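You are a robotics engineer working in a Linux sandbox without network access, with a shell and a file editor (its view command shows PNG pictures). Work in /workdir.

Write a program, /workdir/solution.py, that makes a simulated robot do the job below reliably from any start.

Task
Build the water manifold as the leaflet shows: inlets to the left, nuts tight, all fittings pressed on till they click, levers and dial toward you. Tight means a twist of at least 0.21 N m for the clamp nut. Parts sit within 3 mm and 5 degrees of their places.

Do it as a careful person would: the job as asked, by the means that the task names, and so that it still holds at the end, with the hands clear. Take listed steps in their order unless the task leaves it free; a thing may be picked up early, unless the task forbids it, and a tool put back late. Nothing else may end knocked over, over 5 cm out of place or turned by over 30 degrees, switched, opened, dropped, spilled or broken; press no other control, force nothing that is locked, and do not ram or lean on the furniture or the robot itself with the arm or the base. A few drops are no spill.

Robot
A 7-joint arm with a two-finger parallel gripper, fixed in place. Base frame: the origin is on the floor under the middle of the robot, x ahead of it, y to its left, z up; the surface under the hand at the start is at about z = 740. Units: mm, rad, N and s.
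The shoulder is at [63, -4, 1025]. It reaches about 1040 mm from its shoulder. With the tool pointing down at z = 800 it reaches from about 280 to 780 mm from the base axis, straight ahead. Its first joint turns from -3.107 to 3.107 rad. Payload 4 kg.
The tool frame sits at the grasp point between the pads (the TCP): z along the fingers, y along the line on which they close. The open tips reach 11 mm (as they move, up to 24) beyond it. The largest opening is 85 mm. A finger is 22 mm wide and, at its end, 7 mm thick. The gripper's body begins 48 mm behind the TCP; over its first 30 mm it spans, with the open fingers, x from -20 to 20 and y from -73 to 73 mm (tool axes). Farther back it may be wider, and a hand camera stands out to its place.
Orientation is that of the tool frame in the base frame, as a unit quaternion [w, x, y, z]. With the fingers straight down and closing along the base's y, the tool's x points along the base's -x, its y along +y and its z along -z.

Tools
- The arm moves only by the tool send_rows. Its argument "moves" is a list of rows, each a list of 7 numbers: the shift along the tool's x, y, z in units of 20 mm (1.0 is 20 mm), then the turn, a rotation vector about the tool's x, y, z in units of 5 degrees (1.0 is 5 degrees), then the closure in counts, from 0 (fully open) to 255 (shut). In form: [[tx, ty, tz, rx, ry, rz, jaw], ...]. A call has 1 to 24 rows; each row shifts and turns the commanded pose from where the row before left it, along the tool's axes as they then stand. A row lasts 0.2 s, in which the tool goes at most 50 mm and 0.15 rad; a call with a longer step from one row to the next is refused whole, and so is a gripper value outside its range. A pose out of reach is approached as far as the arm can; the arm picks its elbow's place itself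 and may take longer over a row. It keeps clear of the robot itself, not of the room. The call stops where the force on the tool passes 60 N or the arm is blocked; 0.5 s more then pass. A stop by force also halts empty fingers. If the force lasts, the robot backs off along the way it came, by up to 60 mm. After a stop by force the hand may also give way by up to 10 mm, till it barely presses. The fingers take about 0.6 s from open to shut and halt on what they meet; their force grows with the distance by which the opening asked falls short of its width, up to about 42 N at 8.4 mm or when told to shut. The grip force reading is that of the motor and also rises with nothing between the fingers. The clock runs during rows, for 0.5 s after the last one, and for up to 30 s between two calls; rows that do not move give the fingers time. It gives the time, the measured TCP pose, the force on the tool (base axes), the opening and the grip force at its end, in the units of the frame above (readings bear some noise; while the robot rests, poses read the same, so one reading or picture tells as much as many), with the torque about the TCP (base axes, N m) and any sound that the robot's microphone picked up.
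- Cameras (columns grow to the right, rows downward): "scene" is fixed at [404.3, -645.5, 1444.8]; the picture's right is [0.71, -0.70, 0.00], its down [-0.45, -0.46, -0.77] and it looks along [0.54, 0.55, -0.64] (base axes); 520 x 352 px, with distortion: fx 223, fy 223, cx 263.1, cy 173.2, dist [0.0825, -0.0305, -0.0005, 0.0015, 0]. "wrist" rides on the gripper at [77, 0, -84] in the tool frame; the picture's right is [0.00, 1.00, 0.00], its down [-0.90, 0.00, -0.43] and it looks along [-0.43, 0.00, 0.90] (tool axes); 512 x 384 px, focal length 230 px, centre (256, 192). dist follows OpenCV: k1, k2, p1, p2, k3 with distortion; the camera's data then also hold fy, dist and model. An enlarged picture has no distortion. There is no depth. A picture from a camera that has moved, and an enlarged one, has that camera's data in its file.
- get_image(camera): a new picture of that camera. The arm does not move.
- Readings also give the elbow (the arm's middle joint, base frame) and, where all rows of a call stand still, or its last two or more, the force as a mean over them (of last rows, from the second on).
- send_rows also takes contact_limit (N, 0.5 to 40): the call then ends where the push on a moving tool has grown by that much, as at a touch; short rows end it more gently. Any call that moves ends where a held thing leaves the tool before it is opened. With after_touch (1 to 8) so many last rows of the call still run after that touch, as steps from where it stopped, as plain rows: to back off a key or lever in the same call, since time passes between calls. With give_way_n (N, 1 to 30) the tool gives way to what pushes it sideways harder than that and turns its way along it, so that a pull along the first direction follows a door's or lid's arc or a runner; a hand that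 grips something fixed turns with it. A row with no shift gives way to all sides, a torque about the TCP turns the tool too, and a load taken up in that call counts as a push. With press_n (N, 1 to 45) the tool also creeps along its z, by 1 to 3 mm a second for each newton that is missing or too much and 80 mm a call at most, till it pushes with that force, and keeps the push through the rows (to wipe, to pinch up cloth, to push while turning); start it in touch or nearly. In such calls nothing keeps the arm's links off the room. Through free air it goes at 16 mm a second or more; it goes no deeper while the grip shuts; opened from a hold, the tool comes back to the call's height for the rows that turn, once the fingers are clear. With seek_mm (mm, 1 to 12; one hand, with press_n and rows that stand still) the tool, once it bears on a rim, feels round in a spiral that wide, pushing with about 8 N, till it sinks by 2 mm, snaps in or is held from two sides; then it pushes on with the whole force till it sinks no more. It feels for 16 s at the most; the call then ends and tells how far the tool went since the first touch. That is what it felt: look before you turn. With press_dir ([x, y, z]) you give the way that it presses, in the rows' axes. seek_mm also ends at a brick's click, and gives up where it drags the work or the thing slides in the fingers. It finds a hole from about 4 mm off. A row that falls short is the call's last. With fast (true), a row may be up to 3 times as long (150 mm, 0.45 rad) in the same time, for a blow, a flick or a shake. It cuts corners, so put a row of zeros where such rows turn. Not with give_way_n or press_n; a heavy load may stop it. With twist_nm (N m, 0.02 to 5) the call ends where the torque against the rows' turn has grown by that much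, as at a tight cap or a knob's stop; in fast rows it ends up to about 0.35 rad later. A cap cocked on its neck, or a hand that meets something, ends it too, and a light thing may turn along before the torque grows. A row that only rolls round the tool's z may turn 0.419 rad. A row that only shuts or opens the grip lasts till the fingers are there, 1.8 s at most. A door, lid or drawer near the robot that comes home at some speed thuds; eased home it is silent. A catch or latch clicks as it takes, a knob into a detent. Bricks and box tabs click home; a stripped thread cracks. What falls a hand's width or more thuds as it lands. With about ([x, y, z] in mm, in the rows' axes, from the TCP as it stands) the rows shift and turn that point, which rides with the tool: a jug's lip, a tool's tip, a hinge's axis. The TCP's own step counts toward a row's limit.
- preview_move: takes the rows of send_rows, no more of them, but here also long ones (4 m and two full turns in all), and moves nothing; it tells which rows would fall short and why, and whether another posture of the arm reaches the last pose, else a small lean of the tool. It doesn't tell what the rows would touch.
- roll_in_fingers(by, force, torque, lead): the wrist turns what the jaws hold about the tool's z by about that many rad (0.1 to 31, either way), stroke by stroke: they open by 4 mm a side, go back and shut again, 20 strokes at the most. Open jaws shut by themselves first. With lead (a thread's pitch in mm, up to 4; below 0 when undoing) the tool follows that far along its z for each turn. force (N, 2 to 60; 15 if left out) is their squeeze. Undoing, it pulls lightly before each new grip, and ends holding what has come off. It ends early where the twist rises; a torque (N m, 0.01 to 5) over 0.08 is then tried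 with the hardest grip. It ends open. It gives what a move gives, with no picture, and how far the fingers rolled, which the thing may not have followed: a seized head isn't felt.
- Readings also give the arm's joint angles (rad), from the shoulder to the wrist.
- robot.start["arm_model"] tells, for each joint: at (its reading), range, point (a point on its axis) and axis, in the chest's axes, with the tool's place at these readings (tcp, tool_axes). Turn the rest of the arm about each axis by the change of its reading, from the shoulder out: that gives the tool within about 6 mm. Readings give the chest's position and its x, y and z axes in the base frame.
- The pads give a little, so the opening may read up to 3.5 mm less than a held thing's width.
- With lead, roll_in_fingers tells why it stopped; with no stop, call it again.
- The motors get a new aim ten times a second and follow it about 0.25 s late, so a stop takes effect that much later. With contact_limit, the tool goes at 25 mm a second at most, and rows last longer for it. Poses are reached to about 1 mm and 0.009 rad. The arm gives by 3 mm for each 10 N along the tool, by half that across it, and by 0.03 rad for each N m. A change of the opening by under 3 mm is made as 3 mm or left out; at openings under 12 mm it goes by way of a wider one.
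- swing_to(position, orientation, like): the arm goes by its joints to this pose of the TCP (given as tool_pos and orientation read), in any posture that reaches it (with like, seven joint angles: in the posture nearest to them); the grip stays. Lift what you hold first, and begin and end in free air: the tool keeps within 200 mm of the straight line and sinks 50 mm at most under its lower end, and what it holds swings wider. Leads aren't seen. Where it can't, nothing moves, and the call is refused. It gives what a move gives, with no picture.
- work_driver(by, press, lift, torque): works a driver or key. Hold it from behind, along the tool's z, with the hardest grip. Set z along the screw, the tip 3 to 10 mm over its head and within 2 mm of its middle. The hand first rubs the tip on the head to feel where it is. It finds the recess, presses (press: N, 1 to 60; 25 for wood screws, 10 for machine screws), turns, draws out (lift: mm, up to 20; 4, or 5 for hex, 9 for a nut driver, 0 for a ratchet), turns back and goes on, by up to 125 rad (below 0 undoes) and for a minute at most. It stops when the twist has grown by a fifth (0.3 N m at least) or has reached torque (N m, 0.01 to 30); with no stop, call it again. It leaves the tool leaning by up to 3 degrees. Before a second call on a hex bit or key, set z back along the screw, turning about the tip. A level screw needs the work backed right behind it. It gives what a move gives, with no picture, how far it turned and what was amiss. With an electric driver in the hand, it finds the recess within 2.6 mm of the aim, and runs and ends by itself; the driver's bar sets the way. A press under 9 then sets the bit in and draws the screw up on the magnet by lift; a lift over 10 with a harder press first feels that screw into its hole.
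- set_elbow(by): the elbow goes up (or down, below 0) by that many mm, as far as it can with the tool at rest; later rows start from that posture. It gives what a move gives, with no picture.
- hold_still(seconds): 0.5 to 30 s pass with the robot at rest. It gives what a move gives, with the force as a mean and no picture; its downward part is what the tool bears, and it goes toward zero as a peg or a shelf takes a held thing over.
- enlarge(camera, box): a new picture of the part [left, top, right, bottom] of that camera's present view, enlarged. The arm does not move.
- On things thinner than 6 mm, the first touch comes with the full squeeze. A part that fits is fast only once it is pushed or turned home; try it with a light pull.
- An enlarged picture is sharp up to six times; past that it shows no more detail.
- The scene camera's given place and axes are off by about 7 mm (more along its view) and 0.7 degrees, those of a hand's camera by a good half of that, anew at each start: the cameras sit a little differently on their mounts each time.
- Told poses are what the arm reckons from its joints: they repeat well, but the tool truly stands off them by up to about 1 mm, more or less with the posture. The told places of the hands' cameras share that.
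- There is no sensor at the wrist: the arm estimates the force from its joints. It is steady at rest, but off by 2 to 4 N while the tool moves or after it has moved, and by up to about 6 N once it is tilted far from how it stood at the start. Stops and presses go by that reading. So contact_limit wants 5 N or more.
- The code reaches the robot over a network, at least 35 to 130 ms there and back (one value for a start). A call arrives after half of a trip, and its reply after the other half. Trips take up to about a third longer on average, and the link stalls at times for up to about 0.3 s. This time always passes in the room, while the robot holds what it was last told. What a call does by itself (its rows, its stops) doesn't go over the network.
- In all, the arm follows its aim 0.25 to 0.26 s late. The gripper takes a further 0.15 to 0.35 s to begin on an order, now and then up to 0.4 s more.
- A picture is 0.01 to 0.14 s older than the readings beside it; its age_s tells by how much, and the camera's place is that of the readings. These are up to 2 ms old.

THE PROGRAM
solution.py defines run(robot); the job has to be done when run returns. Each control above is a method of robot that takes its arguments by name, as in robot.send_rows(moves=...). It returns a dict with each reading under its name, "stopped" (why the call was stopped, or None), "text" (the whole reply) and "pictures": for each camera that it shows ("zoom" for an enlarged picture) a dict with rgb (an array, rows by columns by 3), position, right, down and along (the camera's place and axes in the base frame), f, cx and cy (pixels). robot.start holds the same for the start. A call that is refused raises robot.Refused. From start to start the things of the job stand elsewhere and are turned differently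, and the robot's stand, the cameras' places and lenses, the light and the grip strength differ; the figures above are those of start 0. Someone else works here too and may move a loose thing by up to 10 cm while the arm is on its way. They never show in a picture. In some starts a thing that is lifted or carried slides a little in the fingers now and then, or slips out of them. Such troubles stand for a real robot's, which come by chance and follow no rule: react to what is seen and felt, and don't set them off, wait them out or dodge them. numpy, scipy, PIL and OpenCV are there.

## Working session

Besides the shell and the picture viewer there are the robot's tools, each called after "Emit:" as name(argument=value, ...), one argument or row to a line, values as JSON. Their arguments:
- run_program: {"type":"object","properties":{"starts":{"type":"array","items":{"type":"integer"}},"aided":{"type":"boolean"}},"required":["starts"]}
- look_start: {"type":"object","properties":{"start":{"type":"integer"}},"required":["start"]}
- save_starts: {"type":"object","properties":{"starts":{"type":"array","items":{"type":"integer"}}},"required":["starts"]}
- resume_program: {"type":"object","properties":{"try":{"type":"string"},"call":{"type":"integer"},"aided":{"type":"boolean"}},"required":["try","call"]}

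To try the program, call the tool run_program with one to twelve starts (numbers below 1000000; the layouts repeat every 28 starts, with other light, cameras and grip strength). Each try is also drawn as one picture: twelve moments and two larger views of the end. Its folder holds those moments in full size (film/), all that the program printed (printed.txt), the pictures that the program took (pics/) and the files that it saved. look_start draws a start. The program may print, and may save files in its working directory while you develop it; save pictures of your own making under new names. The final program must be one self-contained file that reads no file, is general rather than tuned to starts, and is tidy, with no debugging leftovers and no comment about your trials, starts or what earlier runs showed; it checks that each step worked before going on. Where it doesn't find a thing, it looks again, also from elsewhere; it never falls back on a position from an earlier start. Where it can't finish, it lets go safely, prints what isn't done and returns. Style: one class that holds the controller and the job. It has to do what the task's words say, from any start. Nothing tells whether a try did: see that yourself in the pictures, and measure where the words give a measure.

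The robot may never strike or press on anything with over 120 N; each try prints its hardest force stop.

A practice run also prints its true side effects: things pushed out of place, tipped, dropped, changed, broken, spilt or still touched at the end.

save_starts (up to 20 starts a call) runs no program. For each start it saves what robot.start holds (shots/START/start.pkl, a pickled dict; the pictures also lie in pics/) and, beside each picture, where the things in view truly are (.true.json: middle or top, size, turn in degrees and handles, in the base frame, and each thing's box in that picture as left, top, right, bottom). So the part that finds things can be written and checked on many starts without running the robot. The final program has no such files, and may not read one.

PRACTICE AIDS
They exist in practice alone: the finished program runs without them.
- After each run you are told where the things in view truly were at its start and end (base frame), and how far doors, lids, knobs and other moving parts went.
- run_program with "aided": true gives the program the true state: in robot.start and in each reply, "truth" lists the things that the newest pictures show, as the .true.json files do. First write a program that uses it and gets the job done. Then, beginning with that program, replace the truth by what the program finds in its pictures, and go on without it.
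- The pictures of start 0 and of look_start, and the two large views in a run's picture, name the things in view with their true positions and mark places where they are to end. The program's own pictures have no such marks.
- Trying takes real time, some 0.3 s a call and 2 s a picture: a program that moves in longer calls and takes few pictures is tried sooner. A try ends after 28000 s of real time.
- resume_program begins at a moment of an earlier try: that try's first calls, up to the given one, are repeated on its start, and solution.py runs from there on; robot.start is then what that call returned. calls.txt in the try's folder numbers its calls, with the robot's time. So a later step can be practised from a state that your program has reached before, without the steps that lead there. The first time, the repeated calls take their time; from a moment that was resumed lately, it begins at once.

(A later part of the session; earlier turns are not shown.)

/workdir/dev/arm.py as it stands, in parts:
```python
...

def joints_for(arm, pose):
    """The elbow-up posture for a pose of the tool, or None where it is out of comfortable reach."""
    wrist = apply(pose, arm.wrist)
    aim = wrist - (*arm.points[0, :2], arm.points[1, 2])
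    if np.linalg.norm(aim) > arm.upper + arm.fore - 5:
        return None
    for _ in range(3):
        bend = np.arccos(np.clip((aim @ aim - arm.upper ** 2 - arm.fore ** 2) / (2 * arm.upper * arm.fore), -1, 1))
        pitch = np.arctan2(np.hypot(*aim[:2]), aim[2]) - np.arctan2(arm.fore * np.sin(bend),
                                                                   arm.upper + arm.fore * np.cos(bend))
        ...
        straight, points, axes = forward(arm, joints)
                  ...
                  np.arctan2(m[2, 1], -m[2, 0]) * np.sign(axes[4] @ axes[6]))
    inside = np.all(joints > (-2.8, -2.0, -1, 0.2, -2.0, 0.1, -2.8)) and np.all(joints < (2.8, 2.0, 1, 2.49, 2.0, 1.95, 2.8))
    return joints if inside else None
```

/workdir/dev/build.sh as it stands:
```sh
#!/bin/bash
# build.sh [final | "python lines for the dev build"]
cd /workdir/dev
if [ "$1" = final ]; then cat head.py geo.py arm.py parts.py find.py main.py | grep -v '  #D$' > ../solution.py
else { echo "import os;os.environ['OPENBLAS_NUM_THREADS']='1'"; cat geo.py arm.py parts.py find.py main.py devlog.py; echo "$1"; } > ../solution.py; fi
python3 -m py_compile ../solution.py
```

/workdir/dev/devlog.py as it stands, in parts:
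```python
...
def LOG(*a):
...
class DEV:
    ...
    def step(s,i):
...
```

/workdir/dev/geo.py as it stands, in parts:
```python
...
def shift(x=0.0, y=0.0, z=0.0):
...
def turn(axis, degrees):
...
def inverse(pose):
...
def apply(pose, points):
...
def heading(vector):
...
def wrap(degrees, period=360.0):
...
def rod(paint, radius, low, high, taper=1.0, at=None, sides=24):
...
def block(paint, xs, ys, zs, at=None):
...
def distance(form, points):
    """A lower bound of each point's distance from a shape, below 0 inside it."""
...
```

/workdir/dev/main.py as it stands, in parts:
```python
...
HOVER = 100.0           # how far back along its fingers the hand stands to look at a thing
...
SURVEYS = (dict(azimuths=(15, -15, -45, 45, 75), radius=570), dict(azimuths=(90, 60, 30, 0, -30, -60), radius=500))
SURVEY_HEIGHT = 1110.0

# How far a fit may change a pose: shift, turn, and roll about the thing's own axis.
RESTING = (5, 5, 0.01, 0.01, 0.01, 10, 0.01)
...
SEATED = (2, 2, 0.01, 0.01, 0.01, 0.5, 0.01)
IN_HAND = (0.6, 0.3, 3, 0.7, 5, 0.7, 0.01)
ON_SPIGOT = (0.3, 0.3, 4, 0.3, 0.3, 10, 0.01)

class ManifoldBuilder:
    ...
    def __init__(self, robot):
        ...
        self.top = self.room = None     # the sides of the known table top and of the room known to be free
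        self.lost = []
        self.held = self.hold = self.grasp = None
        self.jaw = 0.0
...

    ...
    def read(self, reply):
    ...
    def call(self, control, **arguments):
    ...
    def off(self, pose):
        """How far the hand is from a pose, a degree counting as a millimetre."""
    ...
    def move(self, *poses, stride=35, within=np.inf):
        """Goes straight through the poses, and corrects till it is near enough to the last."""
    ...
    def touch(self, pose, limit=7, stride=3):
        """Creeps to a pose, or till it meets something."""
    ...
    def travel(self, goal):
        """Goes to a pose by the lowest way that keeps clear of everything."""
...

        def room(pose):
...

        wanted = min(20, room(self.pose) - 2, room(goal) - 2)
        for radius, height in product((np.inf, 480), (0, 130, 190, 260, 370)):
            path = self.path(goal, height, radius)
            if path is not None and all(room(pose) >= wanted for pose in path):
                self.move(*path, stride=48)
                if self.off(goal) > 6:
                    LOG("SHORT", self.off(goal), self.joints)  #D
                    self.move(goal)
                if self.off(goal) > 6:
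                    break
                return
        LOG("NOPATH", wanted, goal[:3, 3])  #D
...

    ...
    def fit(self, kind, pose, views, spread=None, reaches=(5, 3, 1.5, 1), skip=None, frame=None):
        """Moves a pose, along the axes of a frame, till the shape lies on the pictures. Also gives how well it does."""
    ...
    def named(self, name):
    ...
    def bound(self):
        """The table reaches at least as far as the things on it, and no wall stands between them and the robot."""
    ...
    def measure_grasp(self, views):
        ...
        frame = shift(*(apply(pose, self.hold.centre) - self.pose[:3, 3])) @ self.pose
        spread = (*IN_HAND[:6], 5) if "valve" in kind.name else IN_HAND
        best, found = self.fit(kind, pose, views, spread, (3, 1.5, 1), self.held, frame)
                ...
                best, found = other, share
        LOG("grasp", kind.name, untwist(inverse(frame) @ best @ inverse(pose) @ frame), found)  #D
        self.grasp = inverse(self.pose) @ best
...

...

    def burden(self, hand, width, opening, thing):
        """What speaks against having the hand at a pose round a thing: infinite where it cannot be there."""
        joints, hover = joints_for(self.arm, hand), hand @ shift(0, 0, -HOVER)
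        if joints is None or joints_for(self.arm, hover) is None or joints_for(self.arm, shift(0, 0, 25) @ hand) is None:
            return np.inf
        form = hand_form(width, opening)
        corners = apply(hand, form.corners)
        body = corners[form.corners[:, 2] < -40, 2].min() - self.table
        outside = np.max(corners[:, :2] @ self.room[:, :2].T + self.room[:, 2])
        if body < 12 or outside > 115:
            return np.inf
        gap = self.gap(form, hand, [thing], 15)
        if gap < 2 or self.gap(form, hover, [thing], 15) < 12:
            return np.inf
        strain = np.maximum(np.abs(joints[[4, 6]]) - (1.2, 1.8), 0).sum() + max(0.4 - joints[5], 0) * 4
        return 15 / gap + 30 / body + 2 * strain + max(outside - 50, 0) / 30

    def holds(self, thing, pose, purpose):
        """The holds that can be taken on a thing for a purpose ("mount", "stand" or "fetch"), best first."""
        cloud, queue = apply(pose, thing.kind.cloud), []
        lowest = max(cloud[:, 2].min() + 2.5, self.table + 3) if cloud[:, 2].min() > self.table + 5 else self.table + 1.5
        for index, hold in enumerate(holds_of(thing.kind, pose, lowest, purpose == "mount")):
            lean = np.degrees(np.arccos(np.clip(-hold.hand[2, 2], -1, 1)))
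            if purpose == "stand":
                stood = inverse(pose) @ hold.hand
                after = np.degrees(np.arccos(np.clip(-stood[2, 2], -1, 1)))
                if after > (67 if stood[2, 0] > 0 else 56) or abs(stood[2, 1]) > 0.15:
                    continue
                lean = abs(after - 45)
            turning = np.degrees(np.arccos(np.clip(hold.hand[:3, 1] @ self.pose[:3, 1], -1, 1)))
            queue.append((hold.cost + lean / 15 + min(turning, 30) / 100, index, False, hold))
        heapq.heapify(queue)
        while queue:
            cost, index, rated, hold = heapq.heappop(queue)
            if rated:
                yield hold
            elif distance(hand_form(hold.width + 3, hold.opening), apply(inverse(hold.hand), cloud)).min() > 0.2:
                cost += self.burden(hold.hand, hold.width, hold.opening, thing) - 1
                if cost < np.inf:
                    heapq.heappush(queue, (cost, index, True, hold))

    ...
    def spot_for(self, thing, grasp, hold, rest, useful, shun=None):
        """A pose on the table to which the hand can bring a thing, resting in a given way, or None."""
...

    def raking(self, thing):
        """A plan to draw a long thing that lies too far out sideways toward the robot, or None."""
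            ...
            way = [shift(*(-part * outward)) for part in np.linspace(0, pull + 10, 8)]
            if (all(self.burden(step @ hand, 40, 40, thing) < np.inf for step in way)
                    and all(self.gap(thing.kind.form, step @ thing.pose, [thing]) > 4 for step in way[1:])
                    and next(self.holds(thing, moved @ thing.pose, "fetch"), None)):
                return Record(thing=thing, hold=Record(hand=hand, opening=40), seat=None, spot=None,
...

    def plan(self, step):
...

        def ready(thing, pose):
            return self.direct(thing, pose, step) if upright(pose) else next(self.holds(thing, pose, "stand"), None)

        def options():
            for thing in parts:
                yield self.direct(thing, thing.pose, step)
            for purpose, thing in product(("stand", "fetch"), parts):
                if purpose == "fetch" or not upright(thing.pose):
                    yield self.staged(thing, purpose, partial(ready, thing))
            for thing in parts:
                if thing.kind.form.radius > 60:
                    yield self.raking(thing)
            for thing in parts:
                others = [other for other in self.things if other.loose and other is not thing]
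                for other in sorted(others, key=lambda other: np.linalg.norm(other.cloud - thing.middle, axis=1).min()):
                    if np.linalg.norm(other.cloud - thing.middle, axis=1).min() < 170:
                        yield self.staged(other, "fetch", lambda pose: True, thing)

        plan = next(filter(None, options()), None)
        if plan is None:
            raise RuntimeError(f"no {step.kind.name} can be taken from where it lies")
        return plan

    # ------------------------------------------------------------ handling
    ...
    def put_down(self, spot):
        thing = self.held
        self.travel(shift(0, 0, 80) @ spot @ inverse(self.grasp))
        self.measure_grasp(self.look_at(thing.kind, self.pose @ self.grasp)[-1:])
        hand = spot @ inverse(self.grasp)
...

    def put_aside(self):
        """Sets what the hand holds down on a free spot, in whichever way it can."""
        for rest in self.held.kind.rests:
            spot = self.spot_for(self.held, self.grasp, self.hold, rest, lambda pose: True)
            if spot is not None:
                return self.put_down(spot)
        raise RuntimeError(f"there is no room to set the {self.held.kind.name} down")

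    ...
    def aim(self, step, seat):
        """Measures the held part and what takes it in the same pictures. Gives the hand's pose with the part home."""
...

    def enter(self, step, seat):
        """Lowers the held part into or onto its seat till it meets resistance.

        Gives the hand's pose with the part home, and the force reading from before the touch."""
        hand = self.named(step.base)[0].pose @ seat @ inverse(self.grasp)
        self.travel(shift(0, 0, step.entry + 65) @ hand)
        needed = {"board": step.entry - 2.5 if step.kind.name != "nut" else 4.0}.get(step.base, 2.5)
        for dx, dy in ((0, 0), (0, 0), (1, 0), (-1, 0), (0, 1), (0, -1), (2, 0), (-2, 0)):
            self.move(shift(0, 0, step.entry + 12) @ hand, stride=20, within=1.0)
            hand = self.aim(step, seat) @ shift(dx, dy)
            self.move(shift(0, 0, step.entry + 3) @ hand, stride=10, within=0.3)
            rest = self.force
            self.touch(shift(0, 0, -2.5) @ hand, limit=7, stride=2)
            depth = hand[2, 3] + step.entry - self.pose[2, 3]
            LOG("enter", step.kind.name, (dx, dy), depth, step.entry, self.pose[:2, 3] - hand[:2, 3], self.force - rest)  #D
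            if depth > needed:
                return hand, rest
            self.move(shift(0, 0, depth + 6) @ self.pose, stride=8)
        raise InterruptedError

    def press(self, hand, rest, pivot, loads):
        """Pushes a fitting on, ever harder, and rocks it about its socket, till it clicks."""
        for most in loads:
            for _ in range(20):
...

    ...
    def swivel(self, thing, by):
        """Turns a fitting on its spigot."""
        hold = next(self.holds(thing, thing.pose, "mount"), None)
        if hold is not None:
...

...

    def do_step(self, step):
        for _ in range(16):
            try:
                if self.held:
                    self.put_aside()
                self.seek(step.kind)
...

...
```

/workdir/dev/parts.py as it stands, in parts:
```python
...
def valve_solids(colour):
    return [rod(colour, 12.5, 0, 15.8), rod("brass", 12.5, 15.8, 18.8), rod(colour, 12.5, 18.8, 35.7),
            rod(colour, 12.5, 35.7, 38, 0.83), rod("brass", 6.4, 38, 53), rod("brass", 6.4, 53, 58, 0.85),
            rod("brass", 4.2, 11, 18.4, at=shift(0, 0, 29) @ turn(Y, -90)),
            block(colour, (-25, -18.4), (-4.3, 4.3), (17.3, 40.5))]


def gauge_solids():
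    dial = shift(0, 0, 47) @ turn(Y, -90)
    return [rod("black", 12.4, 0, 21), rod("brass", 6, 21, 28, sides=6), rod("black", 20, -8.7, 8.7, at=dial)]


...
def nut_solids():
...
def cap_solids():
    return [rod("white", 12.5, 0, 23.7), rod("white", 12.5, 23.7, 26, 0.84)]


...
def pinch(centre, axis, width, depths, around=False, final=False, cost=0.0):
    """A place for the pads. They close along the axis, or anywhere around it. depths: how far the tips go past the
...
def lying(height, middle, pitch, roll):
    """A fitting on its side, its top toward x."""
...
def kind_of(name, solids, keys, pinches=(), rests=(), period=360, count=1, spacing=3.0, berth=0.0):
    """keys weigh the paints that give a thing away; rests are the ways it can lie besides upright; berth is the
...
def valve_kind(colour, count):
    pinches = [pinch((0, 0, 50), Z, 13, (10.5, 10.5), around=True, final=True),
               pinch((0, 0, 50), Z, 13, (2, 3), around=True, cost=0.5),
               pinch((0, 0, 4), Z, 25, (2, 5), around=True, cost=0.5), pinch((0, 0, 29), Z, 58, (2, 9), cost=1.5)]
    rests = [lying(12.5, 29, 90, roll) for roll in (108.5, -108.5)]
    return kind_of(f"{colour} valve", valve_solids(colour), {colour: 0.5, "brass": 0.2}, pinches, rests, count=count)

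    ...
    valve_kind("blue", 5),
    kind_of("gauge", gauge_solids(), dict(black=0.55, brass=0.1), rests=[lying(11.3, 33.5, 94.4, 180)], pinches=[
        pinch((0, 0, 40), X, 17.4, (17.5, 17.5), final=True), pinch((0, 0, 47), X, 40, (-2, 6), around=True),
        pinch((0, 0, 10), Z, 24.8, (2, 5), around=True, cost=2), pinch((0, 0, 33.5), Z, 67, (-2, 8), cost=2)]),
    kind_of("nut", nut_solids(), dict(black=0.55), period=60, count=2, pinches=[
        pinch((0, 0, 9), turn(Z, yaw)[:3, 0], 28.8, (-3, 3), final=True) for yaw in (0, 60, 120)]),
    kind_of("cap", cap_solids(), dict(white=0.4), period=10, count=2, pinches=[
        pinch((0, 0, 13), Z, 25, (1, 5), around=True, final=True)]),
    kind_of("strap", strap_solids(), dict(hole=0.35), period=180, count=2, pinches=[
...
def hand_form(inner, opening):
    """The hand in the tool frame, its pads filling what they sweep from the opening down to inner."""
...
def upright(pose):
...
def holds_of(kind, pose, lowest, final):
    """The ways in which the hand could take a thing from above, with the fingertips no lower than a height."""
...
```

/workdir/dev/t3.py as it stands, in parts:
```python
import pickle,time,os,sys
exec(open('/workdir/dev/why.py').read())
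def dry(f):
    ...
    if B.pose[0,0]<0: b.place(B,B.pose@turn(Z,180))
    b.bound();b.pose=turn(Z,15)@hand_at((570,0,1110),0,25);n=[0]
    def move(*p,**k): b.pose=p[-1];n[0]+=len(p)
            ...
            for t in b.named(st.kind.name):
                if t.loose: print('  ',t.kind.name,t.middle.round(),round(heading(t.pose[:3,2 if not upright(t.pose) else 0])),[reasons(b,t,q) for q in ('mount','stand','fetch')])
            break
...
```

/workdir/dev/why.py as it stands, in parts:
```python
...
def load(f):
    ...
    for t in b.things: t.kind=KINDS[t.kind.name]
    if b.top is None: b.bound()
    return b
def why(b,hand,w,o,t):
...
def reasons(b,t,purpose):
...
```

```bash
cd /workdir; python3 - <<'E'
def sub(p,pairs):
    s=open(p).read()
    for a,b in pairs:
        assert s.count(a)==1,(p,s.count(a),a[:70])
        s=s.replace(a,b)
    open(p,'w').write(s)
def cut(p,a,b,new):
    s=open(p).read();i=s.index(a);j=s.index(b,i);open(p,'w').write(s[:i]+new+s[j:])
open('dev/ed.py','w').write('''def sub(p,pairs):
    p='/workdir/dev/'+p;s=open(p).read()
    for a,b in pairs:
        assert s.count(a)==1,(p,s.count(a),a[:70])
        s=s.replace(a,b)
    open(p,'w').write(s)
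def cut(p,a,b,new):
    p='/workdir/dev/'+p;s=open(p).read();i=s.index(a);j=s.index(b,i);open(p,'w').write(s[:i]+new+s[j:])
''')
sub('dev/arm.py',[('''def joints_for(arm, pose):
    """The elbow-up posture for a pose of the tool, or None where it is out of comfortable reach."""''','''def slack(joints):
    """How far a posture is from the nearest end of the joints' working ranges, in rad."""
    return min(np.min(joints - (-3.0, -2.2, -1, 0.15, -2.2, 0.05, -3.0)),
               np.min((3.0, 2.2, 1, 2.53, 2.2, 2.04, 3.0) - joints))


def joints_for(arm, pose):
    """The elbow-up posture for a pose of the tool, or None where it is out of reach."""'''),
('''    inside = np.all(joints > (-2.8, -2.0, -1, 0.2, -2.0, 0.1, -2.8)) and np.all(joints < (2.8, 2.0, 1, 2.49, 2.0, 1.95, 2.8))
    return joints if inside else None''','''    return joints if slack(joints) > 0 else None''')])
sub('dev/parts.py',[('''rod(colour, 12.5, 35.7, 38, 0.83), rod("brass", 6.4, 38, 53), rod("brass", 6.4, 53, 58, 0.85),
            rod("brass", 4.2, 11, 18.4, at=shift(0, 0, 29) @ turn(Y, -90)),
            block(colour, (-25, -18.4), (-4.3, 4.3), (17.3, 40.5))]''','''rod(colour, 12.5, 35.7, 38, 0.83), rod(colour, 5, 38, 41), rod("brass", 6.4, 41, 53),
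            rod("brass", 6.4, 53, 58, 0.85), rod("brass", 4.2, 11, 18.8, at=shift(0, 0, 29) @ turn(Y, -90)),
            block(colour, (-24.6, -18.8), (-4.3, 4.3), (17.7, 40.1))]'''),
('''rod("black", 20, -8.7, 8.7, at=dial)]''','''rod("black", 20, -8.7, 8.7, at=dial),
            rod("white", 17, 8.7, 8.75, at=dial)]'''),
('''rod("white", 12.5, 23.7, 26, 0.84)]''','''rod("white", 12.5, 23.7, 26, 0.84), rod("hole", 7.5, -0.05, 0)]'''),
('''pinch((0, 0, 50), Z, 13, (2, 3), around=True, cost=0.5),
               pinch((0, 0, 4), Z, 25, (2, 5), around=True, cost=0.5), pinch((0, 0, 29), Z, 58, (2, 9), cost=1.5)]''',
'''pinch((0, 0, 50), Z, 13, (2, 3), around=True, cost=0.5),
               pinch((0, 0, 4), Z, 25, (2, 5), around=True, cost=0.5), pinch((0, 0, 29), Z, 58, (2, 9), cost=1.5),
               pinch((0, 0, 29), Z, 58, (-2, -1), cost=3)]'''),
('''    kind_of("gauge", gauge_solids(), dict(black=0.55, brass=0.1), rests=[lying(11.3, 33.5, 94.4, 180)], pinches=[
''','''    kind_of("gauge", gauge_solids(), dict(black=0.55, brass=0.1),
            rests=[lying(11.3, 33.5, 94.4, roll) for roll in (180, 0)], pinches=[
'''),
('''    kind_of("nut", nut_solids(), dict(black=0.55), period=60, count=2, pinches=[
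        pinch((0, 0, 9), turn(Z, yaw)[:3, 0], 28.8, (-3, 3), final=True) for yaw in (0, 60, 120)]),
    kind_of("cap", cap_solids(), dict(white=0.4), period=10, count=2, pinches=[
        pinch((0, 0, 13), Z, 25, (1, 5), around=True, final=True)]),''',
'''    kind_of("nut", nut_solids(), dict(black=0.55), period=60, count=2, rests=[lying(15.5, 9, 90, 0)], pinches=[
        pinch((0, 0, 9), Z, 31, (-3, 3), around=True, final=True)]),
    kind_of("cap", cap_solids(), dict(white=0.4), period=10, count=2,
            rests=[lying(12.5, 13, 90, 0), lying(13, 13, 180, 0)], pinches=[
        pinch((0, 0, 13), Z, 25, (1, 5), around=True, final=True)]),'''),
])
cut('dev/main.py','    def burden(','    def raking(','''    def burden(self, hand, width, opening, thing):
        """What speaks against having the hand at a pose round a thing: infinite where it cannot be there."""
        form, hover, postures = hand_form(width, opening), hand @ shift(0, 0, -HOVER), []
        corners = apply(hand, form.corners)
        body = corners[form.corners[:, 2] < -40, 2].min() - self.table
        outside = np.max(corners[:, :2] @ self.room[:, :2].T + self.room[:, 2])
        if body < 9 or corners[:, 2].min() < self.table - 1 or outside > 120:
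            return np.inf
        for pose in (hand, hover, shift(0, 0, 25) @ hand):
            postures.append(joints_for(self.arm, pose))
            if postures[-1] is None:
                return np.inf
        gap = min(self.gap(form, hand, [thing], 15), self.gap(form, hover, [thing], 25) - 10)
        if gap < 0.5:
            return np.inf
        strain = np.maximum(np.abs(postures[0][[4, 6]]) - (1.2, 1.8), 0).sum() + max(0.4 - postures[0][5], 0) * 4
        return 15 / gap + 20 / (body - 8) + 0.3 / min(map(slack, postures)) + 2 * strain + max(outside - 50, 0) / 20

    def holds(self, thing, pose, rest=None, most=BEARABLE):
        """The holds by which a thing can be put in or, given a way to rest, be set down like that; best first."""
        cloud, queue = apply(pose, thing.kind.cloud), []
        lowest = cloud[:, 2].min() + 2.5 if cloud[:, 2].min() > self.table + 5 else self.table + 1.5
        for index, hold in enumerate(holds_of(thing.kind, pose, lowest, rest is None)):
            after = hold.hand if rest is None else rest @ inverse(pose) @ hold.hand
            leans = np.degrees(np.arccos(np.clip([-hold.hand[2, 2], -after[2, 2]], -1, 1)))
            if leans[1] < (67 if after[2, 0] > 0 else 56) and abs(after[2, 1]) < 0.5:
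                turning = np.degrees(np.arccos(np.clip(hold.hand[:3, 1] @ self.pose[:3, 1], -1, 1)))
                hold.cost += leans.max() / 15 + 10 * abs(after[2, 1]) + min(turning, 30) / 100
                queue.append((hold.cost, index, False, hold))
        heapq.heapify(queue)
        while queue:
            _, index, rated, hold = heapq.heappop(queue)
            if rated:
                yield hold
            elif distance(hand_form(hold.width + 3, hold.opening), apply(inverse(hold.hand), cloud)).min() > 0.2:
                burden = self.burden(hold.hand, hold.width, hold.opening, thing)
                if burden < most:
                    hold.cost += burden - 1
                    heapq.heappush(queue, (hold.cost, index, True, hold))

    def direct(self, thing, pose, step, most=BEARABLE):
        """A plan to put a thing in straight from a pose, or None."""
        base, best = self.named(step.base)[0], None
        ahead = heading(base.pose[:2, 3] - self.axis)
        for hold in islice(self.holds(thing, pose, None, most), 24 if thing.kind.period == 360 else 3):
            if best and hold.cost + 1.5 > best.cost:
                break
            for yaw in range(0, 360, max(thing.kind.period, 30)):
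                seat = step.seat @ turn(Z, yaw)
                hand = base.pose @ seat @ inverse(pose) @ hold.hand
                burden = self.burden(hand, hold.width, round(hold.width + 8), thing)
                cost = hold.cost + burden + abs(wrap(heading(hand[:3, 0]) - ahead)) / 200
                if burden < BEARABLE and (best is None or cost < best.cost):
                    best = Record(thing=thing, hold=hold, seat=seat, spot=None, cost=cost)
        return best

    def spots(self, thing, near, shun=None):
        """Free places on the table within easy reach, best first."""
        grid = np.stack(np.meshgrid(np.arange(-100, 800, 20), np.arange(-700, 800, 20)), -1).reshape(-1, 2)
        out = np.linalg.norm(grid - self.axis, axis=1)
        inside = -np.max(grid @ self.top[:, :2].T + self.top[:, 2], axis=1)
        others = np.vstack([other.cloud[::4, :2] for other in self.things if other is not thing])
        free = cKDTree(others).query(grid)[0]
        cost = (np.linalg.norm(grid - near[:2], axis=1) / 200 + np.abs(out - 520) / 100
                + np.maximum(110 - free, 0) / 20 + np.maximum(90 - inside, 0) / 30)
        cost[(out < 330) | (out > 680) | (inside < 25) | (free < 38)] = np.inf
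        for used in self.used[:-1]:
            cost += np.linalg.norm(grid - used[:2], axis=1) < 50
        if shun is not None:
            cost[np.linalg.norm(grid - shun.middle[:2], axis=1) < 170] = np.inf
        while cost.min() < np.inf:
            spot = grid[np.argmin(cost)]
            cost[np.linalg.norm(grid - spot, axis=1) < 45] = np.inf
            yield spot

    def set_downs(self, thing, grasp, hold, rest, spots):
        """Poses on the table to which the hand can bring a thing, resting in a given way."""
        middle, form = apply(rest, thing.kind.form.middle) * (1, 1, 0), thing.kind.form
        for spot in spots:
            poses = [shift(*spot, self.table) @ turn(Z, yaw) @ shift(*-middle) @ rest for yaw in range(0, 360, 30)]
            costs = [self.burden(pose @ inverse(grasp), hold.width, hold.opening, thing) for pose in poses]
            for cost, pose in sorted(zip(costs, poses), key=lambda option: option[0]):
                on_table = np.max(apply(pose, form.corners)[:, :2] @ self.top[:, :2].T + self.top[:, 2]) < 0
                if cost < EASY and on_table and self.gap(form, pose, [thing]) > 20:
                    yield pose

    def staged(self, thing, pose, rest, useful, shun=None, ahead=False):
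        """A plan to set a thing down in a useful pose, or None. A look ahead asks for more room and tries less."""
        spots = list(islice(self.spots(thing, apply(pose, thing.kind.form.middle), shun), 3 if ahead else 14))
        for hold in islice(self.holds(thing, pose, rest, EASY if ahead else BEARABLE), 2 if ahead else 4):
            spot = next(filter(useful, self.set_downs(thing, inverse(hold.hand) @ pose, hold, rest, spots)), None)
            if spot is not None:
                return Record(thing=thing, hold=hold, seat=None, spot=spot)
        return None

    def ready(self, thing, step, pose):
        """Tells whether a thing can easily be put in from a pose, be it after standing it up."""
        if upright(pose):
            return self.direct(thing, pose, step, EASY)
        return self.staged(thing, pose, np.eye(4), partial(self.ready, thing, step), ahead=True)

    @staticmethod
    def rests_of(kind, pose):
        """The ways in which a thing can rest, the nearest to a pose first."""
        return sorted(kind.rests, key=lambda rest: -rest[2, :3] @ pose[2, :3])

''')
cut('dev/main.py','        def ready(thing, pose):','        plan = next(filter','''        def options():
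            for thing in parts:
                yield self.direct(thing, thing.pose, step)
            for thing in parts:
                if not upright(thing.pose):
                    yield self.staged(thing, thing.pose, np.eye(4), partial(self.ready, thing, step))
            for thing in parts:
                for rest in self.rests_of(thing.kind, thing.pose)[:2]:
                    yield self.staged(thing, thing.pose, rest, partial(self.ready, thing, step))
            for thing in parts:
                if thing.kind.form.radius > 60:
                    yield self.raking(thing)
            for thing in parts:
                others = [(np.linalg.norm(other.cloud - thing.middle, axis=1).min(), other)
                          for other in self.things if other.loose and other is not thing]
                for apart, other in sorted(others, key=lambda item: item[0]):
                    if apart < 170:
                        yield self.staged(other, other.pose, self.rests_of(other.kind, other.pose)[0], upright_or_not, thing)

''')
sub('dev/main.py',[('upright_or_not','lambda pose: True'),
('''next(self.holds(thing, moved @ thing.pose, "fetch"), None)''','''next(self.holds(thing, moved @ thing.pose, np.eye(4), EASY), None)'''),
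('''self.burden(step @ hand, 40, 40, thing) < np.inf''','''self.burden(step @ hand, 40, 40, thing) < BEARABLE'''),
('''self.holds(thing, thing.pose, "mount")''','''self.holds(thing, thing.pose)'''),
('''SURVEY_HEIGHT = 1110.0
''','''SURVEY_HEIGHT = 1110.0
EASY, BEARABLE = 8.0, 14.0      # burdens of a pose of the hand
'''),
('''IN_HAND = (0.6, 0.3, 3, 0.7, 5, 0.7, 0.01)
''','''IN_HAND = (0.5, 0.3, 0.5, 0.3, 0.5, 0.5)
SLID = (3, 0.5, 4, 1, 8, 1)
'''),
('''        self.lost = []
        self.held =''','''        self.lost = []                  # where things were last before they went astray
        self.used = []                  # where things were set down in the present step
        self.held ='''),
('''        for rest in self.held.kind.rests:
            spot = self.spot_for(self.held, self.grasp, self.hold, rest, lambda pose: True)
            if spot is not None:
                return self.put_down(spot)
''','''        spots = list(islice(self.spots(self.held, self.held.middle), 20))
        for rest in self.held.kind.rests:
            for spot in self.set_downs(self.held, self.grasp, self.hold, rest, spots):
                return self.put_down(spot)
'''),
('''        thing = self.held
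        self.travel(shift(0, 0, 80)''','''        thing = self.held
        self.used.append(spot[:3, 3])
        self.travel(shift(0, 0, 80)'''),
('''    def do_step(self, step):
        for _ in range(16):
            try:
''','''    def do_step(self, step):
        self.used = []
        for _ in range(20):
            try:
'''),
('''        for radius, height in product((np.inf, 480), (0, 130, 190, 260, 370)):
            path = self.path(goal, height, radius)
            if path is not None and all(room(pose) >= wanted for pose in path):''','''        for least, radius, height in product((wanted, min(wanted, 3)), (np.inf, 480), (0, 130, 190, 260, 370)):
            path = self.path(goal, height, radius)
            if path is not None and all(room(pose) >= least for pose in path):'''),
])
cut('dev/main.py','''        spread = (*IN_HAND[:6], 5)''','''        LOG("grasp"''','''        roll = 5 if "valve" in kind.name else 0.01
        best, found = self.fit(kind, pose, views, (*IN_HAND, roll), (3, 1.5, 1), self.held, frame)
        for drop, tilt in product((0, 5, 10), (0, 12, -12)):
            start = shift(0, 0, -drop) @ frame @ turn(Y, tilt) @ inverse(frame) @ pose
            other, share = self.fit(kind, start, views, (*SLID, roll), (6, 4, 2, 1), self.held, frame)
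            if share > found + 0.04:
                best, found = other, share
            if found > 0.75:
                break
''')
cut('dev/main.py','    def enter(','    def press(','''    def enter(self, step, seat):
        """Lowers the held part into or onto its seat till it meets resistance.

        Gives the hand's pose with the part home, and the force reading from before the touch."""
        hand = self.named(step.base)[0].pose @ seat @ inverse(self.grasp)
        self.travel(shift(0, 0, step.entry + 60) @ hand)
        fitting = step.base != "board"
        needed = 3.0 if fitting or step.kind.name == "nut" else step.entry - 3.0
        for dx, dy in ((0, 0), (0, 0), (-1, 0), (0, 1), (0, -1), (1, 0), (-1, 1), (1, -1), (-1, -1), (1, 1)):
            self.move(shift(0, 0, step.entry + (55 if fitting else 12)) @ hand, stride=20, within=1.0)
            hand = self.aim(step, seat) @ shift(dx, dy)
            self.move(shift(0, 0, step.entry + 9) @ hand, stride=15, within=1.0)
            self.move(shift(0, 0, step.entry + 3) @ hand, stride=10, within=0.3)
            rest = self.force
            self.touch(shift(0, 0, -2.5) @ hand, limit=12 if fitting else 7, stride=2)
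            depth = hand[2, 3] + step.entry - self.pose[2, 3]
            LOG("enter", step.kind.name, (dx, dy), depth, step.entry, self.pose[:2, 3] - hand[:2, 3], self.force - rest)  #D
            if depth > needed:
                return hand, rest
            self.move(shift(0, 0, depth + 6) @ self.pose, stride=8)
        raise InterruptedError

''')
sub('dev/t3.py',[("b.bound();","b.bound();b.used=[];"),("[reasons(b,t,q) for q in ('mount','stand','fetch')]","[reasons(b,t,q) for q in ('mount','fetch')]")])
sub('dev/why.py',[("    if b.top is None: b.bound()","    b.used=[]\n    if b.top is None: b.bound()")])
E
dev/build.sh ""; timeout 500 python3 dev/t3.py /tmp/t5/state.pkl /tmp/t11/state.pkl runs/../../workdir/runs/024_start0/state0.pkl /workdir/runs/024_start19/state0.pkl 2>&1 | sed 's#^#  #' | cut -c1-250
```

```text
  t5 m m m m m m sm fsm fsm fsm m m sm sm fsm fsm fsm fsm cpu 9 worst 1.5 rows 1276
  t11 m m m m m m sm fsm fsm xfsm m m fsm fsm fsm fsm fsm sm cpu 16 worst 7.0 rows 1501
  Traceback (most recent call last):
    File "/workdir/dev/t3.py", line 32, in <module>
      for f in sys.argv[1:]: dry(f)
                             ~~~^^^
    File "/workdir/dev/t3.py", line 4, in dry
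      b=ManifoldBuilder.__new__(ManifoldBuilder);b.__dict__.update(pickle.load(open(f,'rb')))
                                                                               ~~~~^^^^^^^^
  FileNotFoundError: [Errno 2] No such file or directory: 'runs/../../workdir/runs/024_start0/state0.pkl'
```

```bash
cd /workdir; python3 - <<'E'
import sys;sys.path.insert(0,'dev');from ed import *
sub('main.py',[('''                self.move(*path, stride=48)
                if self.off(goal) > 6:
                    LOG("SHORT", self.off(goal), self.joints)  #D
                    self.move(goal)
''','''                self.move(*path, stride=48)
                if abs(self.joints[2]) > 0.55 or self.off(goal) > 6:
                    LOG("elbow", self.off(goal), self.joints)  #D
                    self.call("set_elbow", by=150)
                    LOG("elbow", self.off(goal), self.joints)  #D
                    self.move(goal)
''')])
E
dev/build.sh ""; timeout 500 python3 dev/t3.py /workdir/runs/024_start0/state0.pkl /workdir/runs/024_start19/state0.pkl 2>&1 | cut -c1-250
```

```text
024_start0 m m m m m m sm sm sm sm m m sm sm fsm fsm xsm sm cpu 10 worst 2.0 rows 1218
024_start19 m m m Rfm m m sm sm fsm fsm m m sm sm sm fsm fsm fsm cpu 8 worst 0.8 rows 1386
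```

Emit:
run_program(
  starts=[1,2,3,4,5,6],
)

```text
start 1: the program ran to its end; ended at 1488 s after 902 calls; force stops 0; side effects: mf hot2 is still touched; picture: runs/025_start1/film.png
truly, at the start (base frame, mm): red manifold bar middle [675.0, 3.0, 762.0], turned -90.0 degrees; blue manifold bar middle [618.0, 3.0, 762.0], turned -90.0 degrees; clamp strap middle [769.0, 368.0, 745.0], turned -73.0 degrees; clamp strap middle [606.0, -531.0, 745.0], turned -16.0 degrees; red push-fit valve middle [363.0, -84.0, 751.0], turned 21.0 degrees; red push-fit valve middle [568.0, 393.0, 751.0], turned -19.0 degrees; white stop cap middle [674.0, 383.0, 753.0], turned 143.0 degrees; red push-fit valve middle [681.0, 263.0, 751.0], turned 135.0 degrees; red push-fit valve middle [407.0, 321.0, 751.0], turned 141.0 degrees; white stop cap middle [744.0, 88.0, 753.0], turned -93.0 degrees; blue push-fit valve middle [367.0, -236.0, 751.0], turned -165.0 degrees; blue push-fit valve middle [543.0, -345.0, 751.0], turned 58.0 degrees; blue push-fit valve middle [757.0, -275.0, 751.0], turned 158.0 degrees; pressure gauge middle [634.0, -264.0, 751.0], turned 121.0 degrees; blue push-fit valve middle [618.0, -373.0, 751.0], turned -178.0 degrees; blue push-fit valve middle [609.0, -447.0, 751.0], turned 64.0 degrees
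truly, at the end (base frame, mm): red manifold bar middle [550.0, 13.0, 786.0], turned -90.0 degrees; blue manifold bar middle [470.0, 13.0, 786.0], turned -90.0 degrees; clamp strap middle [511.0, 150.0, 795.0], turned 0.0 degrees; red push-fit valve middle [543.0, 110.0, 822.0], turned -89.0 degrees; white stop cap middle [480.0, 320.0, 894.0], turned 116.0 degrees; red push-fit valve middle [544.0, 66.0, 822.0], turned -91.0 degrees; blue push-fit valve middle [367.0, -236.0, 751.0], turned -165.0 degrees; clamp nut middle [510.0, 150.0, 809.0], turned -138.0 degrees
Not finished: there is no room to set the cap down. Still to be put in: cap, blue valve, blue valve, blue valve, blue valve, blue valve, gauge
troubles 7 calls 902 t 1488 cpu 42 wall 1262

start 2: the program ran to its end; ended at 179 s after 138 calls; force stops 0; side effects: mf hot is still touched; picture: runs/025_start2/film.png
truly, at the start (base frame, mm): red manifold bar middle [678.0, 126.0, 762.0], turned -89.0 degrees; blue manifold bar middle [622.0, 114.0, 762.0], turned -88.0 degrees; clamp strap middle [700.0, 499.0, 745.0], turned -70.0 degrees; clamp strap middle [711.0, -150.0, 745.0], turned 54.0 degrees; red push-fit valve middle [451.0, 590.0, 751.0], turned 77.0 degrees; red push-fit valve middle [632.0, 659.0, 751.0], turned 94.0 degrees; white stop cap middle [586.0, 356.0, 753.0], turned 126.0 degrees; red push-fit valve middle [428.0, 460.0, 751.0], turned 84.0 degrees; red push-fit valve middle [748.0, 283.0, 751.0], turned 3.0 degrees; white stop cap middle [390.0, 135.0, 753.0], turned 89.0 degrees; blue push-fit valve middle [492.0, -214.0, 751.0], turned -72.0 degrees; blue push-fit valve middle [608.0, -253.0, 751.0], turned 115.0 degrees; blue push-fit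 valve middle [383.0, 50.0, 751.0], turned 140.0 degrees; pressure gauge middle [389.0, -127.0, 751.0], turned -11.0 degrees; blue push-fit valve middle [473.0, -310.0, 751.0], turned -58.0 degrees; blue push-fit valve middle [379.0, -317.0, 751.0], turned 164.0 degrees
truly, at the end (base frame, mm): red manifold bar middle [550.0, 110.0, 874.0], turned -90.0 degrees; blue manifold bar middle [622.0, 114.0, 762.0], turned -88.0 degrees; clamp strap middle [700.0, 499.0, 745.0], turned -70.0 degrees; clamp strap middle [711.0, -150.0, 745.0], turned 54.0 degrees; red push-fit valve middle [451.0, 590.0, 751.0], turned 77.0 degrees; white stop cap middle [586.0, 356.0, 753.0], turned 126.0 degrees; red push-fit valve middle [428.0, 460.0, 751.0], turned 84.0 degrees; red push-fit valve middle [748.0, 283.0, 751.0], turned 3.0 degrees; white stop cap middle [390.0, 135.0, 753.0], turned 89.0 degrees; blue push-fit valve middle [492.0, -214.0, 751.0], turned -72.0 degrees; blue push-fit valve middle [608.0, -253.0, 751.0], turned 115.0 degrees; blue push-fit valve middle [383.0, 50.0, 751.0], turned 140.0 degrees; pressure gauge middle [389.0, -127.0, 751.0], turned -11.0 degrees; blue push-fit valve middle [473.0, -310.0, 751.0], turned -58.0 degrees; blue push-fit valve middle [379.0, -317.0, 751.0], turned 164.0 degrees; clamp nut middle [444.0, 331.0, 749.0], turned -43.0 degrees
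Not finished: there is no room to set the red bar down. Still to be put in: red bar, blue bar, strap, strap, nut, nut, red valve, red valve, red valve, red valve, cap, cap, blue valve, blue valve, blue valve, blue valve, blue valve, gauge
troubles 2 calls 138 t 179 cpu 21 wall 153

start 3: the program ran to its end; ended at 275 s after 164 calls; force stops 0; side effects: none; picture: runs/025_start3/film.png
truly, at the start (base frame, mm): red manifold bar middle [625.0, -47.0, 762.0], turned -90.0 degrees; blue manifold bar middle [560.0, -16.0, 762.0], turned 94.0 degrees; clamp strap middle [649.0, 316.0, 745.0], turned -75.0 degrees; clamp strap middle [466.0, -529.0, 745.0], turned -69.0 degrees; red push-fit valve middle [581.0, 442.0, 751.0], turned -115.0 degrees; red push-fit valve middle [445.0, 359.0, 751.0], turned -126.0 degrees; white stop cap middle [552.0, 294.0, 753.0], turned -161.0 degrees; red push-fit valve middle [471.0, 270.0, 751.0], turned 10.0 degrees; red push-fit valve middle [434.0, 184.0, 751.0], turned 12.0 degrees; white stop cap middle [336.0, 43.0, 753.0], turned 40.0 degrees; blue push-fit valve middle [359.0, -22.0, 751.0], turned 1.0 degrees; blue push-fit valve middle [413.0, -322.0, 751.0], turned 25.0 degrees; blue push-fit valve middle [336.0, -392.0, 751.0], turned 9.0 degrees; pressure gauge middle [345.0, -497.0, 751.0], turned 128.0 degrees; blue push-fit valve middle [316.0, -279.0, 751.0], turned 106.0 degrees; blue push-fit valve middle [677.0, 24.0, 751.0], turned 95.0 degrees
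truly, at the end (base frame, mm): red manifold bar middle [625.0, -47.0, 762.0], turned -90.0 degrees; blue manifold bar middle [560.0, -16.0, 762.0], turned 94.0 degrees; clamp strap middle [649.0, 316.0, 745.0], turned -75.0 degrees; clamp strap middle [466.0, -529.0, 745.0], turned -69.0 degrees; red push-fit valve middle [581.0, 442.0, 751.0], turned -115.0 degrees; red push-fit valve middle [445.0, 359.0, 751.0], turned -126.0 degrees; white stop cap middle [552.0, 294.0, 753.0], turned -161.0 degrees; red push-fit valve middle [471.0, 270.0, 751.0], turned 10.0 degrees; red push-fit valve middle [434.0, 184.0, 751.0], turned 12.0 degrees; white stop cap middle [336.0, 43.0, 753.0], turned 40.0 degrees; blue push-fit valve middle [359.0, -22.0, 751.0], turned 1.0 degrees; blue push-fit valve middle [413.0, -322.0, 751.0], turned 25.0 degrees; blue push-fit valve middle [336.0, -392.0, 751.0], turned 9.0 degrees; pressure gauge middle [345.0, -497.0, 751.0], turned 128.0 degrees; blue push-fit valve middle [316.0, -279.0, 751.0], turned 106.0 degrees; blue push-fit valve middle [677.0, 24.0, 751.0], turned 95.0 degrees
Not finished: the red bar would not go in. Still to be put in: red bar, blue bar, strap, strap, nut, nut, red valve, red valve, red valve, red valve, cap, cap, blue valve, blue valve, blue valve, blue valve, blue valve, gauge
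troubles 21 calls 164 t 274 cpu 53 wall 207

start 4: the program ran to its end; ended at 176 s after 145 calls; force stops 0; side effects: mf hot is still touched; picture: runs/025_start4/film.png
truly, at the start (base frame, mm): red manifold bar middle [487.0, 466.0, 762.0], turned -46.0 degrees; blue manifold bar middle [464.0, 413.0, 762.0], turned -46.0 degrees; clamp strap middle [275.0, 672.0, 745.0], turned -173.0 degrees; clamp strap middle [779.0, 306.0, 745.0], turned -76.0 degrees; red push-fit valve middle [218.0, 318.0, 751.0], turned -6.0 degrees; red push-fit valve middle [125.0, 484.0, 751.0], turned 85.0 degrees; white stop cap middle [199.0, 747.0, 753.0], turned -20.0 degrees; red push-fit valve middle [8.0, 535.0, 751.0], turned 3.0 degrees; red push-fit valve middle [105.0, 594.0, 751.0], turned 42.0 degrees; white stop cap middle [-44.0, 678.0, 753.0], turned 72.0 degrees; blue push-fit valve middle [629.0, 250.0, 751.0], turned -62.0 degrees; blue push-fit valve middle [582.0, 177.0, 751.0], turned -43.0 degrees; blue push-fit valve middle [511.0, 135.0, 751.0], turned -49.0 degrees; pressure gauge middle [608.0, 410.0, 751.0], turned -64.0 degrees; blue push-fit valve middle [719.0, 164.0, 751.0], turned 131.0 degrees; blue push-fit valve middle [426.0, 168.0, 751.0], turned 139.0 degrees
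truly, at the end (base frame, mm): red manifold bar middle [382.0, 396.0, 875.0], turned -45.0 degrees; blue manifold bar middle [464.0, 413.0, 762.0], turned -46.0 degrees; clamp strap middle [275.0, 672.0, 745.0], turned -173.0 degrees; clamp strap middle [779.0, 306.0, 745.0], turned -76.0 degrees; red push-fit valve middle [218.0, 318.0, 751.0], turned -6.0 degrees; red push-fit valve middle [125.0, 484.0, 751.0], turned 85.0 degrees; white stop cap middle [199.0, 747.0, 753.0], turned -20.0 degrees; red push-fit valve middle [8.0, 535.0, 751.0], turned 3.0 degrees; red push-fit valve middle [105.0, 594.0, 751.0], turned 42.0 degrees; white stop cap middle [-44.0, 678.0, 753.0], turned 72.0 degrees; blue push-fit valve middle [629.0, 250.0, 751.0], turned -62.0 degrees; pressure gauge middle [608.0, 410.0, 751.0], turned -64.0 degrees; blue push-fit valve middle [719.0, 164.0, 751.0], turned 131.0 degrees; blue push-fit valve middle [426.0, 168.0, 751.0], turned 139.0 degrees; clamp nut middle [158.0, 402.0, 749.0], turned 52.0 degrees; clamp nut middle [729.0, 61.0, 749.0], turned 111.0 degrees
Not finished: there is no room to set the red bar down. Still to be put in: red bar, blue bar, strap, strap, nut, nut, red valve, red valve, red valve, red valve, cap, cap, blue valve, blue valve, blue valve, blue valve, blue valve, gauge
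troubles 2 calls 145 t 176 cpu 19 wall 145

start 5: the program ran to its end; ended at 2175 s after 1350 calls; force stops 0; side effects: none; picture: runs/025_start5/film.png
truly, at the start (base frame, mm): red manifold bar middle [624.0, 31.0, 762.0], turned -90.0 degrees; blue manifold bar middle [571.0, 53.0, 762.0], turned -90.0 degrees; clamp strap middle [389.0, 288.0, 745.0], turned -20.0 degrees; clamp strap middle [414.0, -458.0, 745.0], turned 91.0 degrees; red push-fit valve middle [361.0, 102.0, 751.0], turned 166.0 degrees; red push-fit valve middle [548.0, 329.0, 751.0], turned 96.0 degrees; white stop cap middle [402.0, 407.0, 753.0], turned 121.0 degrees; red push-fit valve middle [521.0, 454.0, 751.0], turned 131.0 degrees; red push-fit valve middle [704.0, 381.0, 751.0], turned 3.0 degrees; white stop cap middle [309.0, 176.0, 753.0], turned -66.0 degrees; blue push-fit valve middle [510.0, -219.0, 751.0], turned 154.0 degrees; blue push-fit valve middle [622.0, -192.0, 751.0], turned 66.0 degrees; blue push-fit valve middle [331.0, -110.0, 751.0], turned 135.0 degrees; pressure gauge middle [704.0, -213.0, 751.0], turned -161.0 degrees; blue push-fit valve middle [571.0, -437.0, 751.0], turned 122.0 degrees; blue push-fit valve middle [525.0, -300.0, 751.0], turned 3.0 degrees
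truly, at the end (base frame, mm): red manifold bar middle [500.0, 62.0, 786.0], turned -90.0 degrees; blue manifold bar middle [419.0, 62.0, 786.0], turned -90.0 degrees; clamp strap middle [460.0, -100.0, 795.0], turned 0.0 degrees; clamp strap middle [460.0, 200.0, 795.0], turned -180.0 degrees; red push-fit valve middle [494.0, -17.0, 822.0], turned -89.0 degrees; red push-fit valve middle [494.0, 115.0, 822.0], turned -90.0 degrees; white stop cap middle [500.0, 71.0, 806.0], turned -180.0 degrees; red push-fit valve middle [494.0, 27.0, 822.0], turned -89.0 degrees; red push-fit valve middle [494.0, 159.0, 822.0], turned -89.0 degrees; white stop cap middle [501.0, -61.0, 806.0], turned -89.0 degrees; blue push-fit valve middle [413.0, 159.0, 822.0], turned -89.0 degrees; blue push-fit valve middle [413.0, -17.0, 822.0], turned -89.0 degrees; blue push-fit valve middle [413.0, 71.0, 822.0], turned -90.0 degrees; pressure gauge middle [419.0, 27.0, 827.0], turned -91.0 degrees; blue push-fit valve middle [413.0, -61.0, 822.0], turned -90.0 degrees; blue push-fit valve middle [413.0, 115.0, 822.0], turned -89.0 degrees
troubles 6 calls 1350 t 2175 cpu 59 wall 1900

start 6: the program ran to its end; ended at 2133 s after 1304 calls; force stops 0; side effects: none; picture: runs/025_start6/film.png
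truly, at the start (base frame, mm): red manifold bar middle [475.0, 550.0, 762.0], turned -45.0 degrees; blue manifold bar middle [435.0, 510.0, 762.0], turned -45.0 degrees; clamp strap middle [126.0, 809.0, 745.0], turned 156.0 degrees; clamp strap middle [746.0, 198.0, 745.0], turned -61.0 degrees; red push-fit valve middle [178.0, 602.0, 751.0], turned 93.0 degrees; red push-fit valve middle [221.0, 849.0, 751.0], turned -132.0 degrees; white stop cap middle [428.0, 694.0, 753.0], turned -75.0 degrees; red push-fit valve middle [127.0, 647.0, 751.0], turned -61.0 degrees; red push-fit valve middle [241.0, 409.0, 751.0], turned -5.0 degrees; white stop cap middle [45.0, 656.0, 753.0], turned -10.0 degrees; blue push-fit valve middle [567.0, 110.0, 751.0], turned 91.0 degrees; blue push-fit valve middle [729.0, 367.0, 751.0], turned 131.0 degrees; blue push-fit valve middle [574.0, 254.0, 751.0], turned 112.0 degrees; pressure gauge middle [401.0, 200.0, 751.0], turned -155.0 degrees; blue push-fit valve middle [476.0, 128.0, 751.0], turned -96.0 degrees; blue push-fit valve middle [496.0, 646.0, 751.0], turned 65.0 degrees
truly, at the end (base frame, mm): red manifold bar middle [379.0, 469.0, 786.0], turned -45.0 degrees; blue manifold bar middle [323.0, 413.0, 786.0], turned -45.0 degrees; clamp strap middle [467.0, 326.0, 795.0], turned 45.0 degrees; clamp strap middle [255.0, 538.0, 795.0], turned 45.0 degrees; red push-fit valve middle [306.0, 533.0, 822.0], turned -44.0 degrees; red push-fit valve middle [431.0, 409.0, 822.0], turned -45.0 degrees; white stop cap middle [467.0, 382.0, 806.0], turned -150.0 degrees; red push-fit valve middle [400.0, 440.0, 822.0], turned -45.0 degrees; red push-fit valve middle [338.0, 502.0, 822.0], turned -44.0 degrees; white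 stop cap middle [373.0, 475.0, 806.0], turned 92.0 degrees; blue push-fit valve middle [250.0, 477.0, 822.0], turned -47.0 degrees; blue push-fit valve middle [406.0, 322.0, 822.0], turned -42.0 degrees; blue push-fit valve middle [312.0, 415.0, 822.0], turned -45.0 degrees; pressure gauge middle [401.0, 200.0, 751.0], turned -155.0 degrees; blue push-fit valve middle [375.0, 353.0, 822.0], turned -46.0 degrees; blue push-fit valve middle [281.0, 446.0, 823.0], turned -44.0 degrees
Not finished: the gauge would not go in. Still to be put in: gauge
troubles 30 calls 1304 t 2133 cpu 73 wall 1884
```

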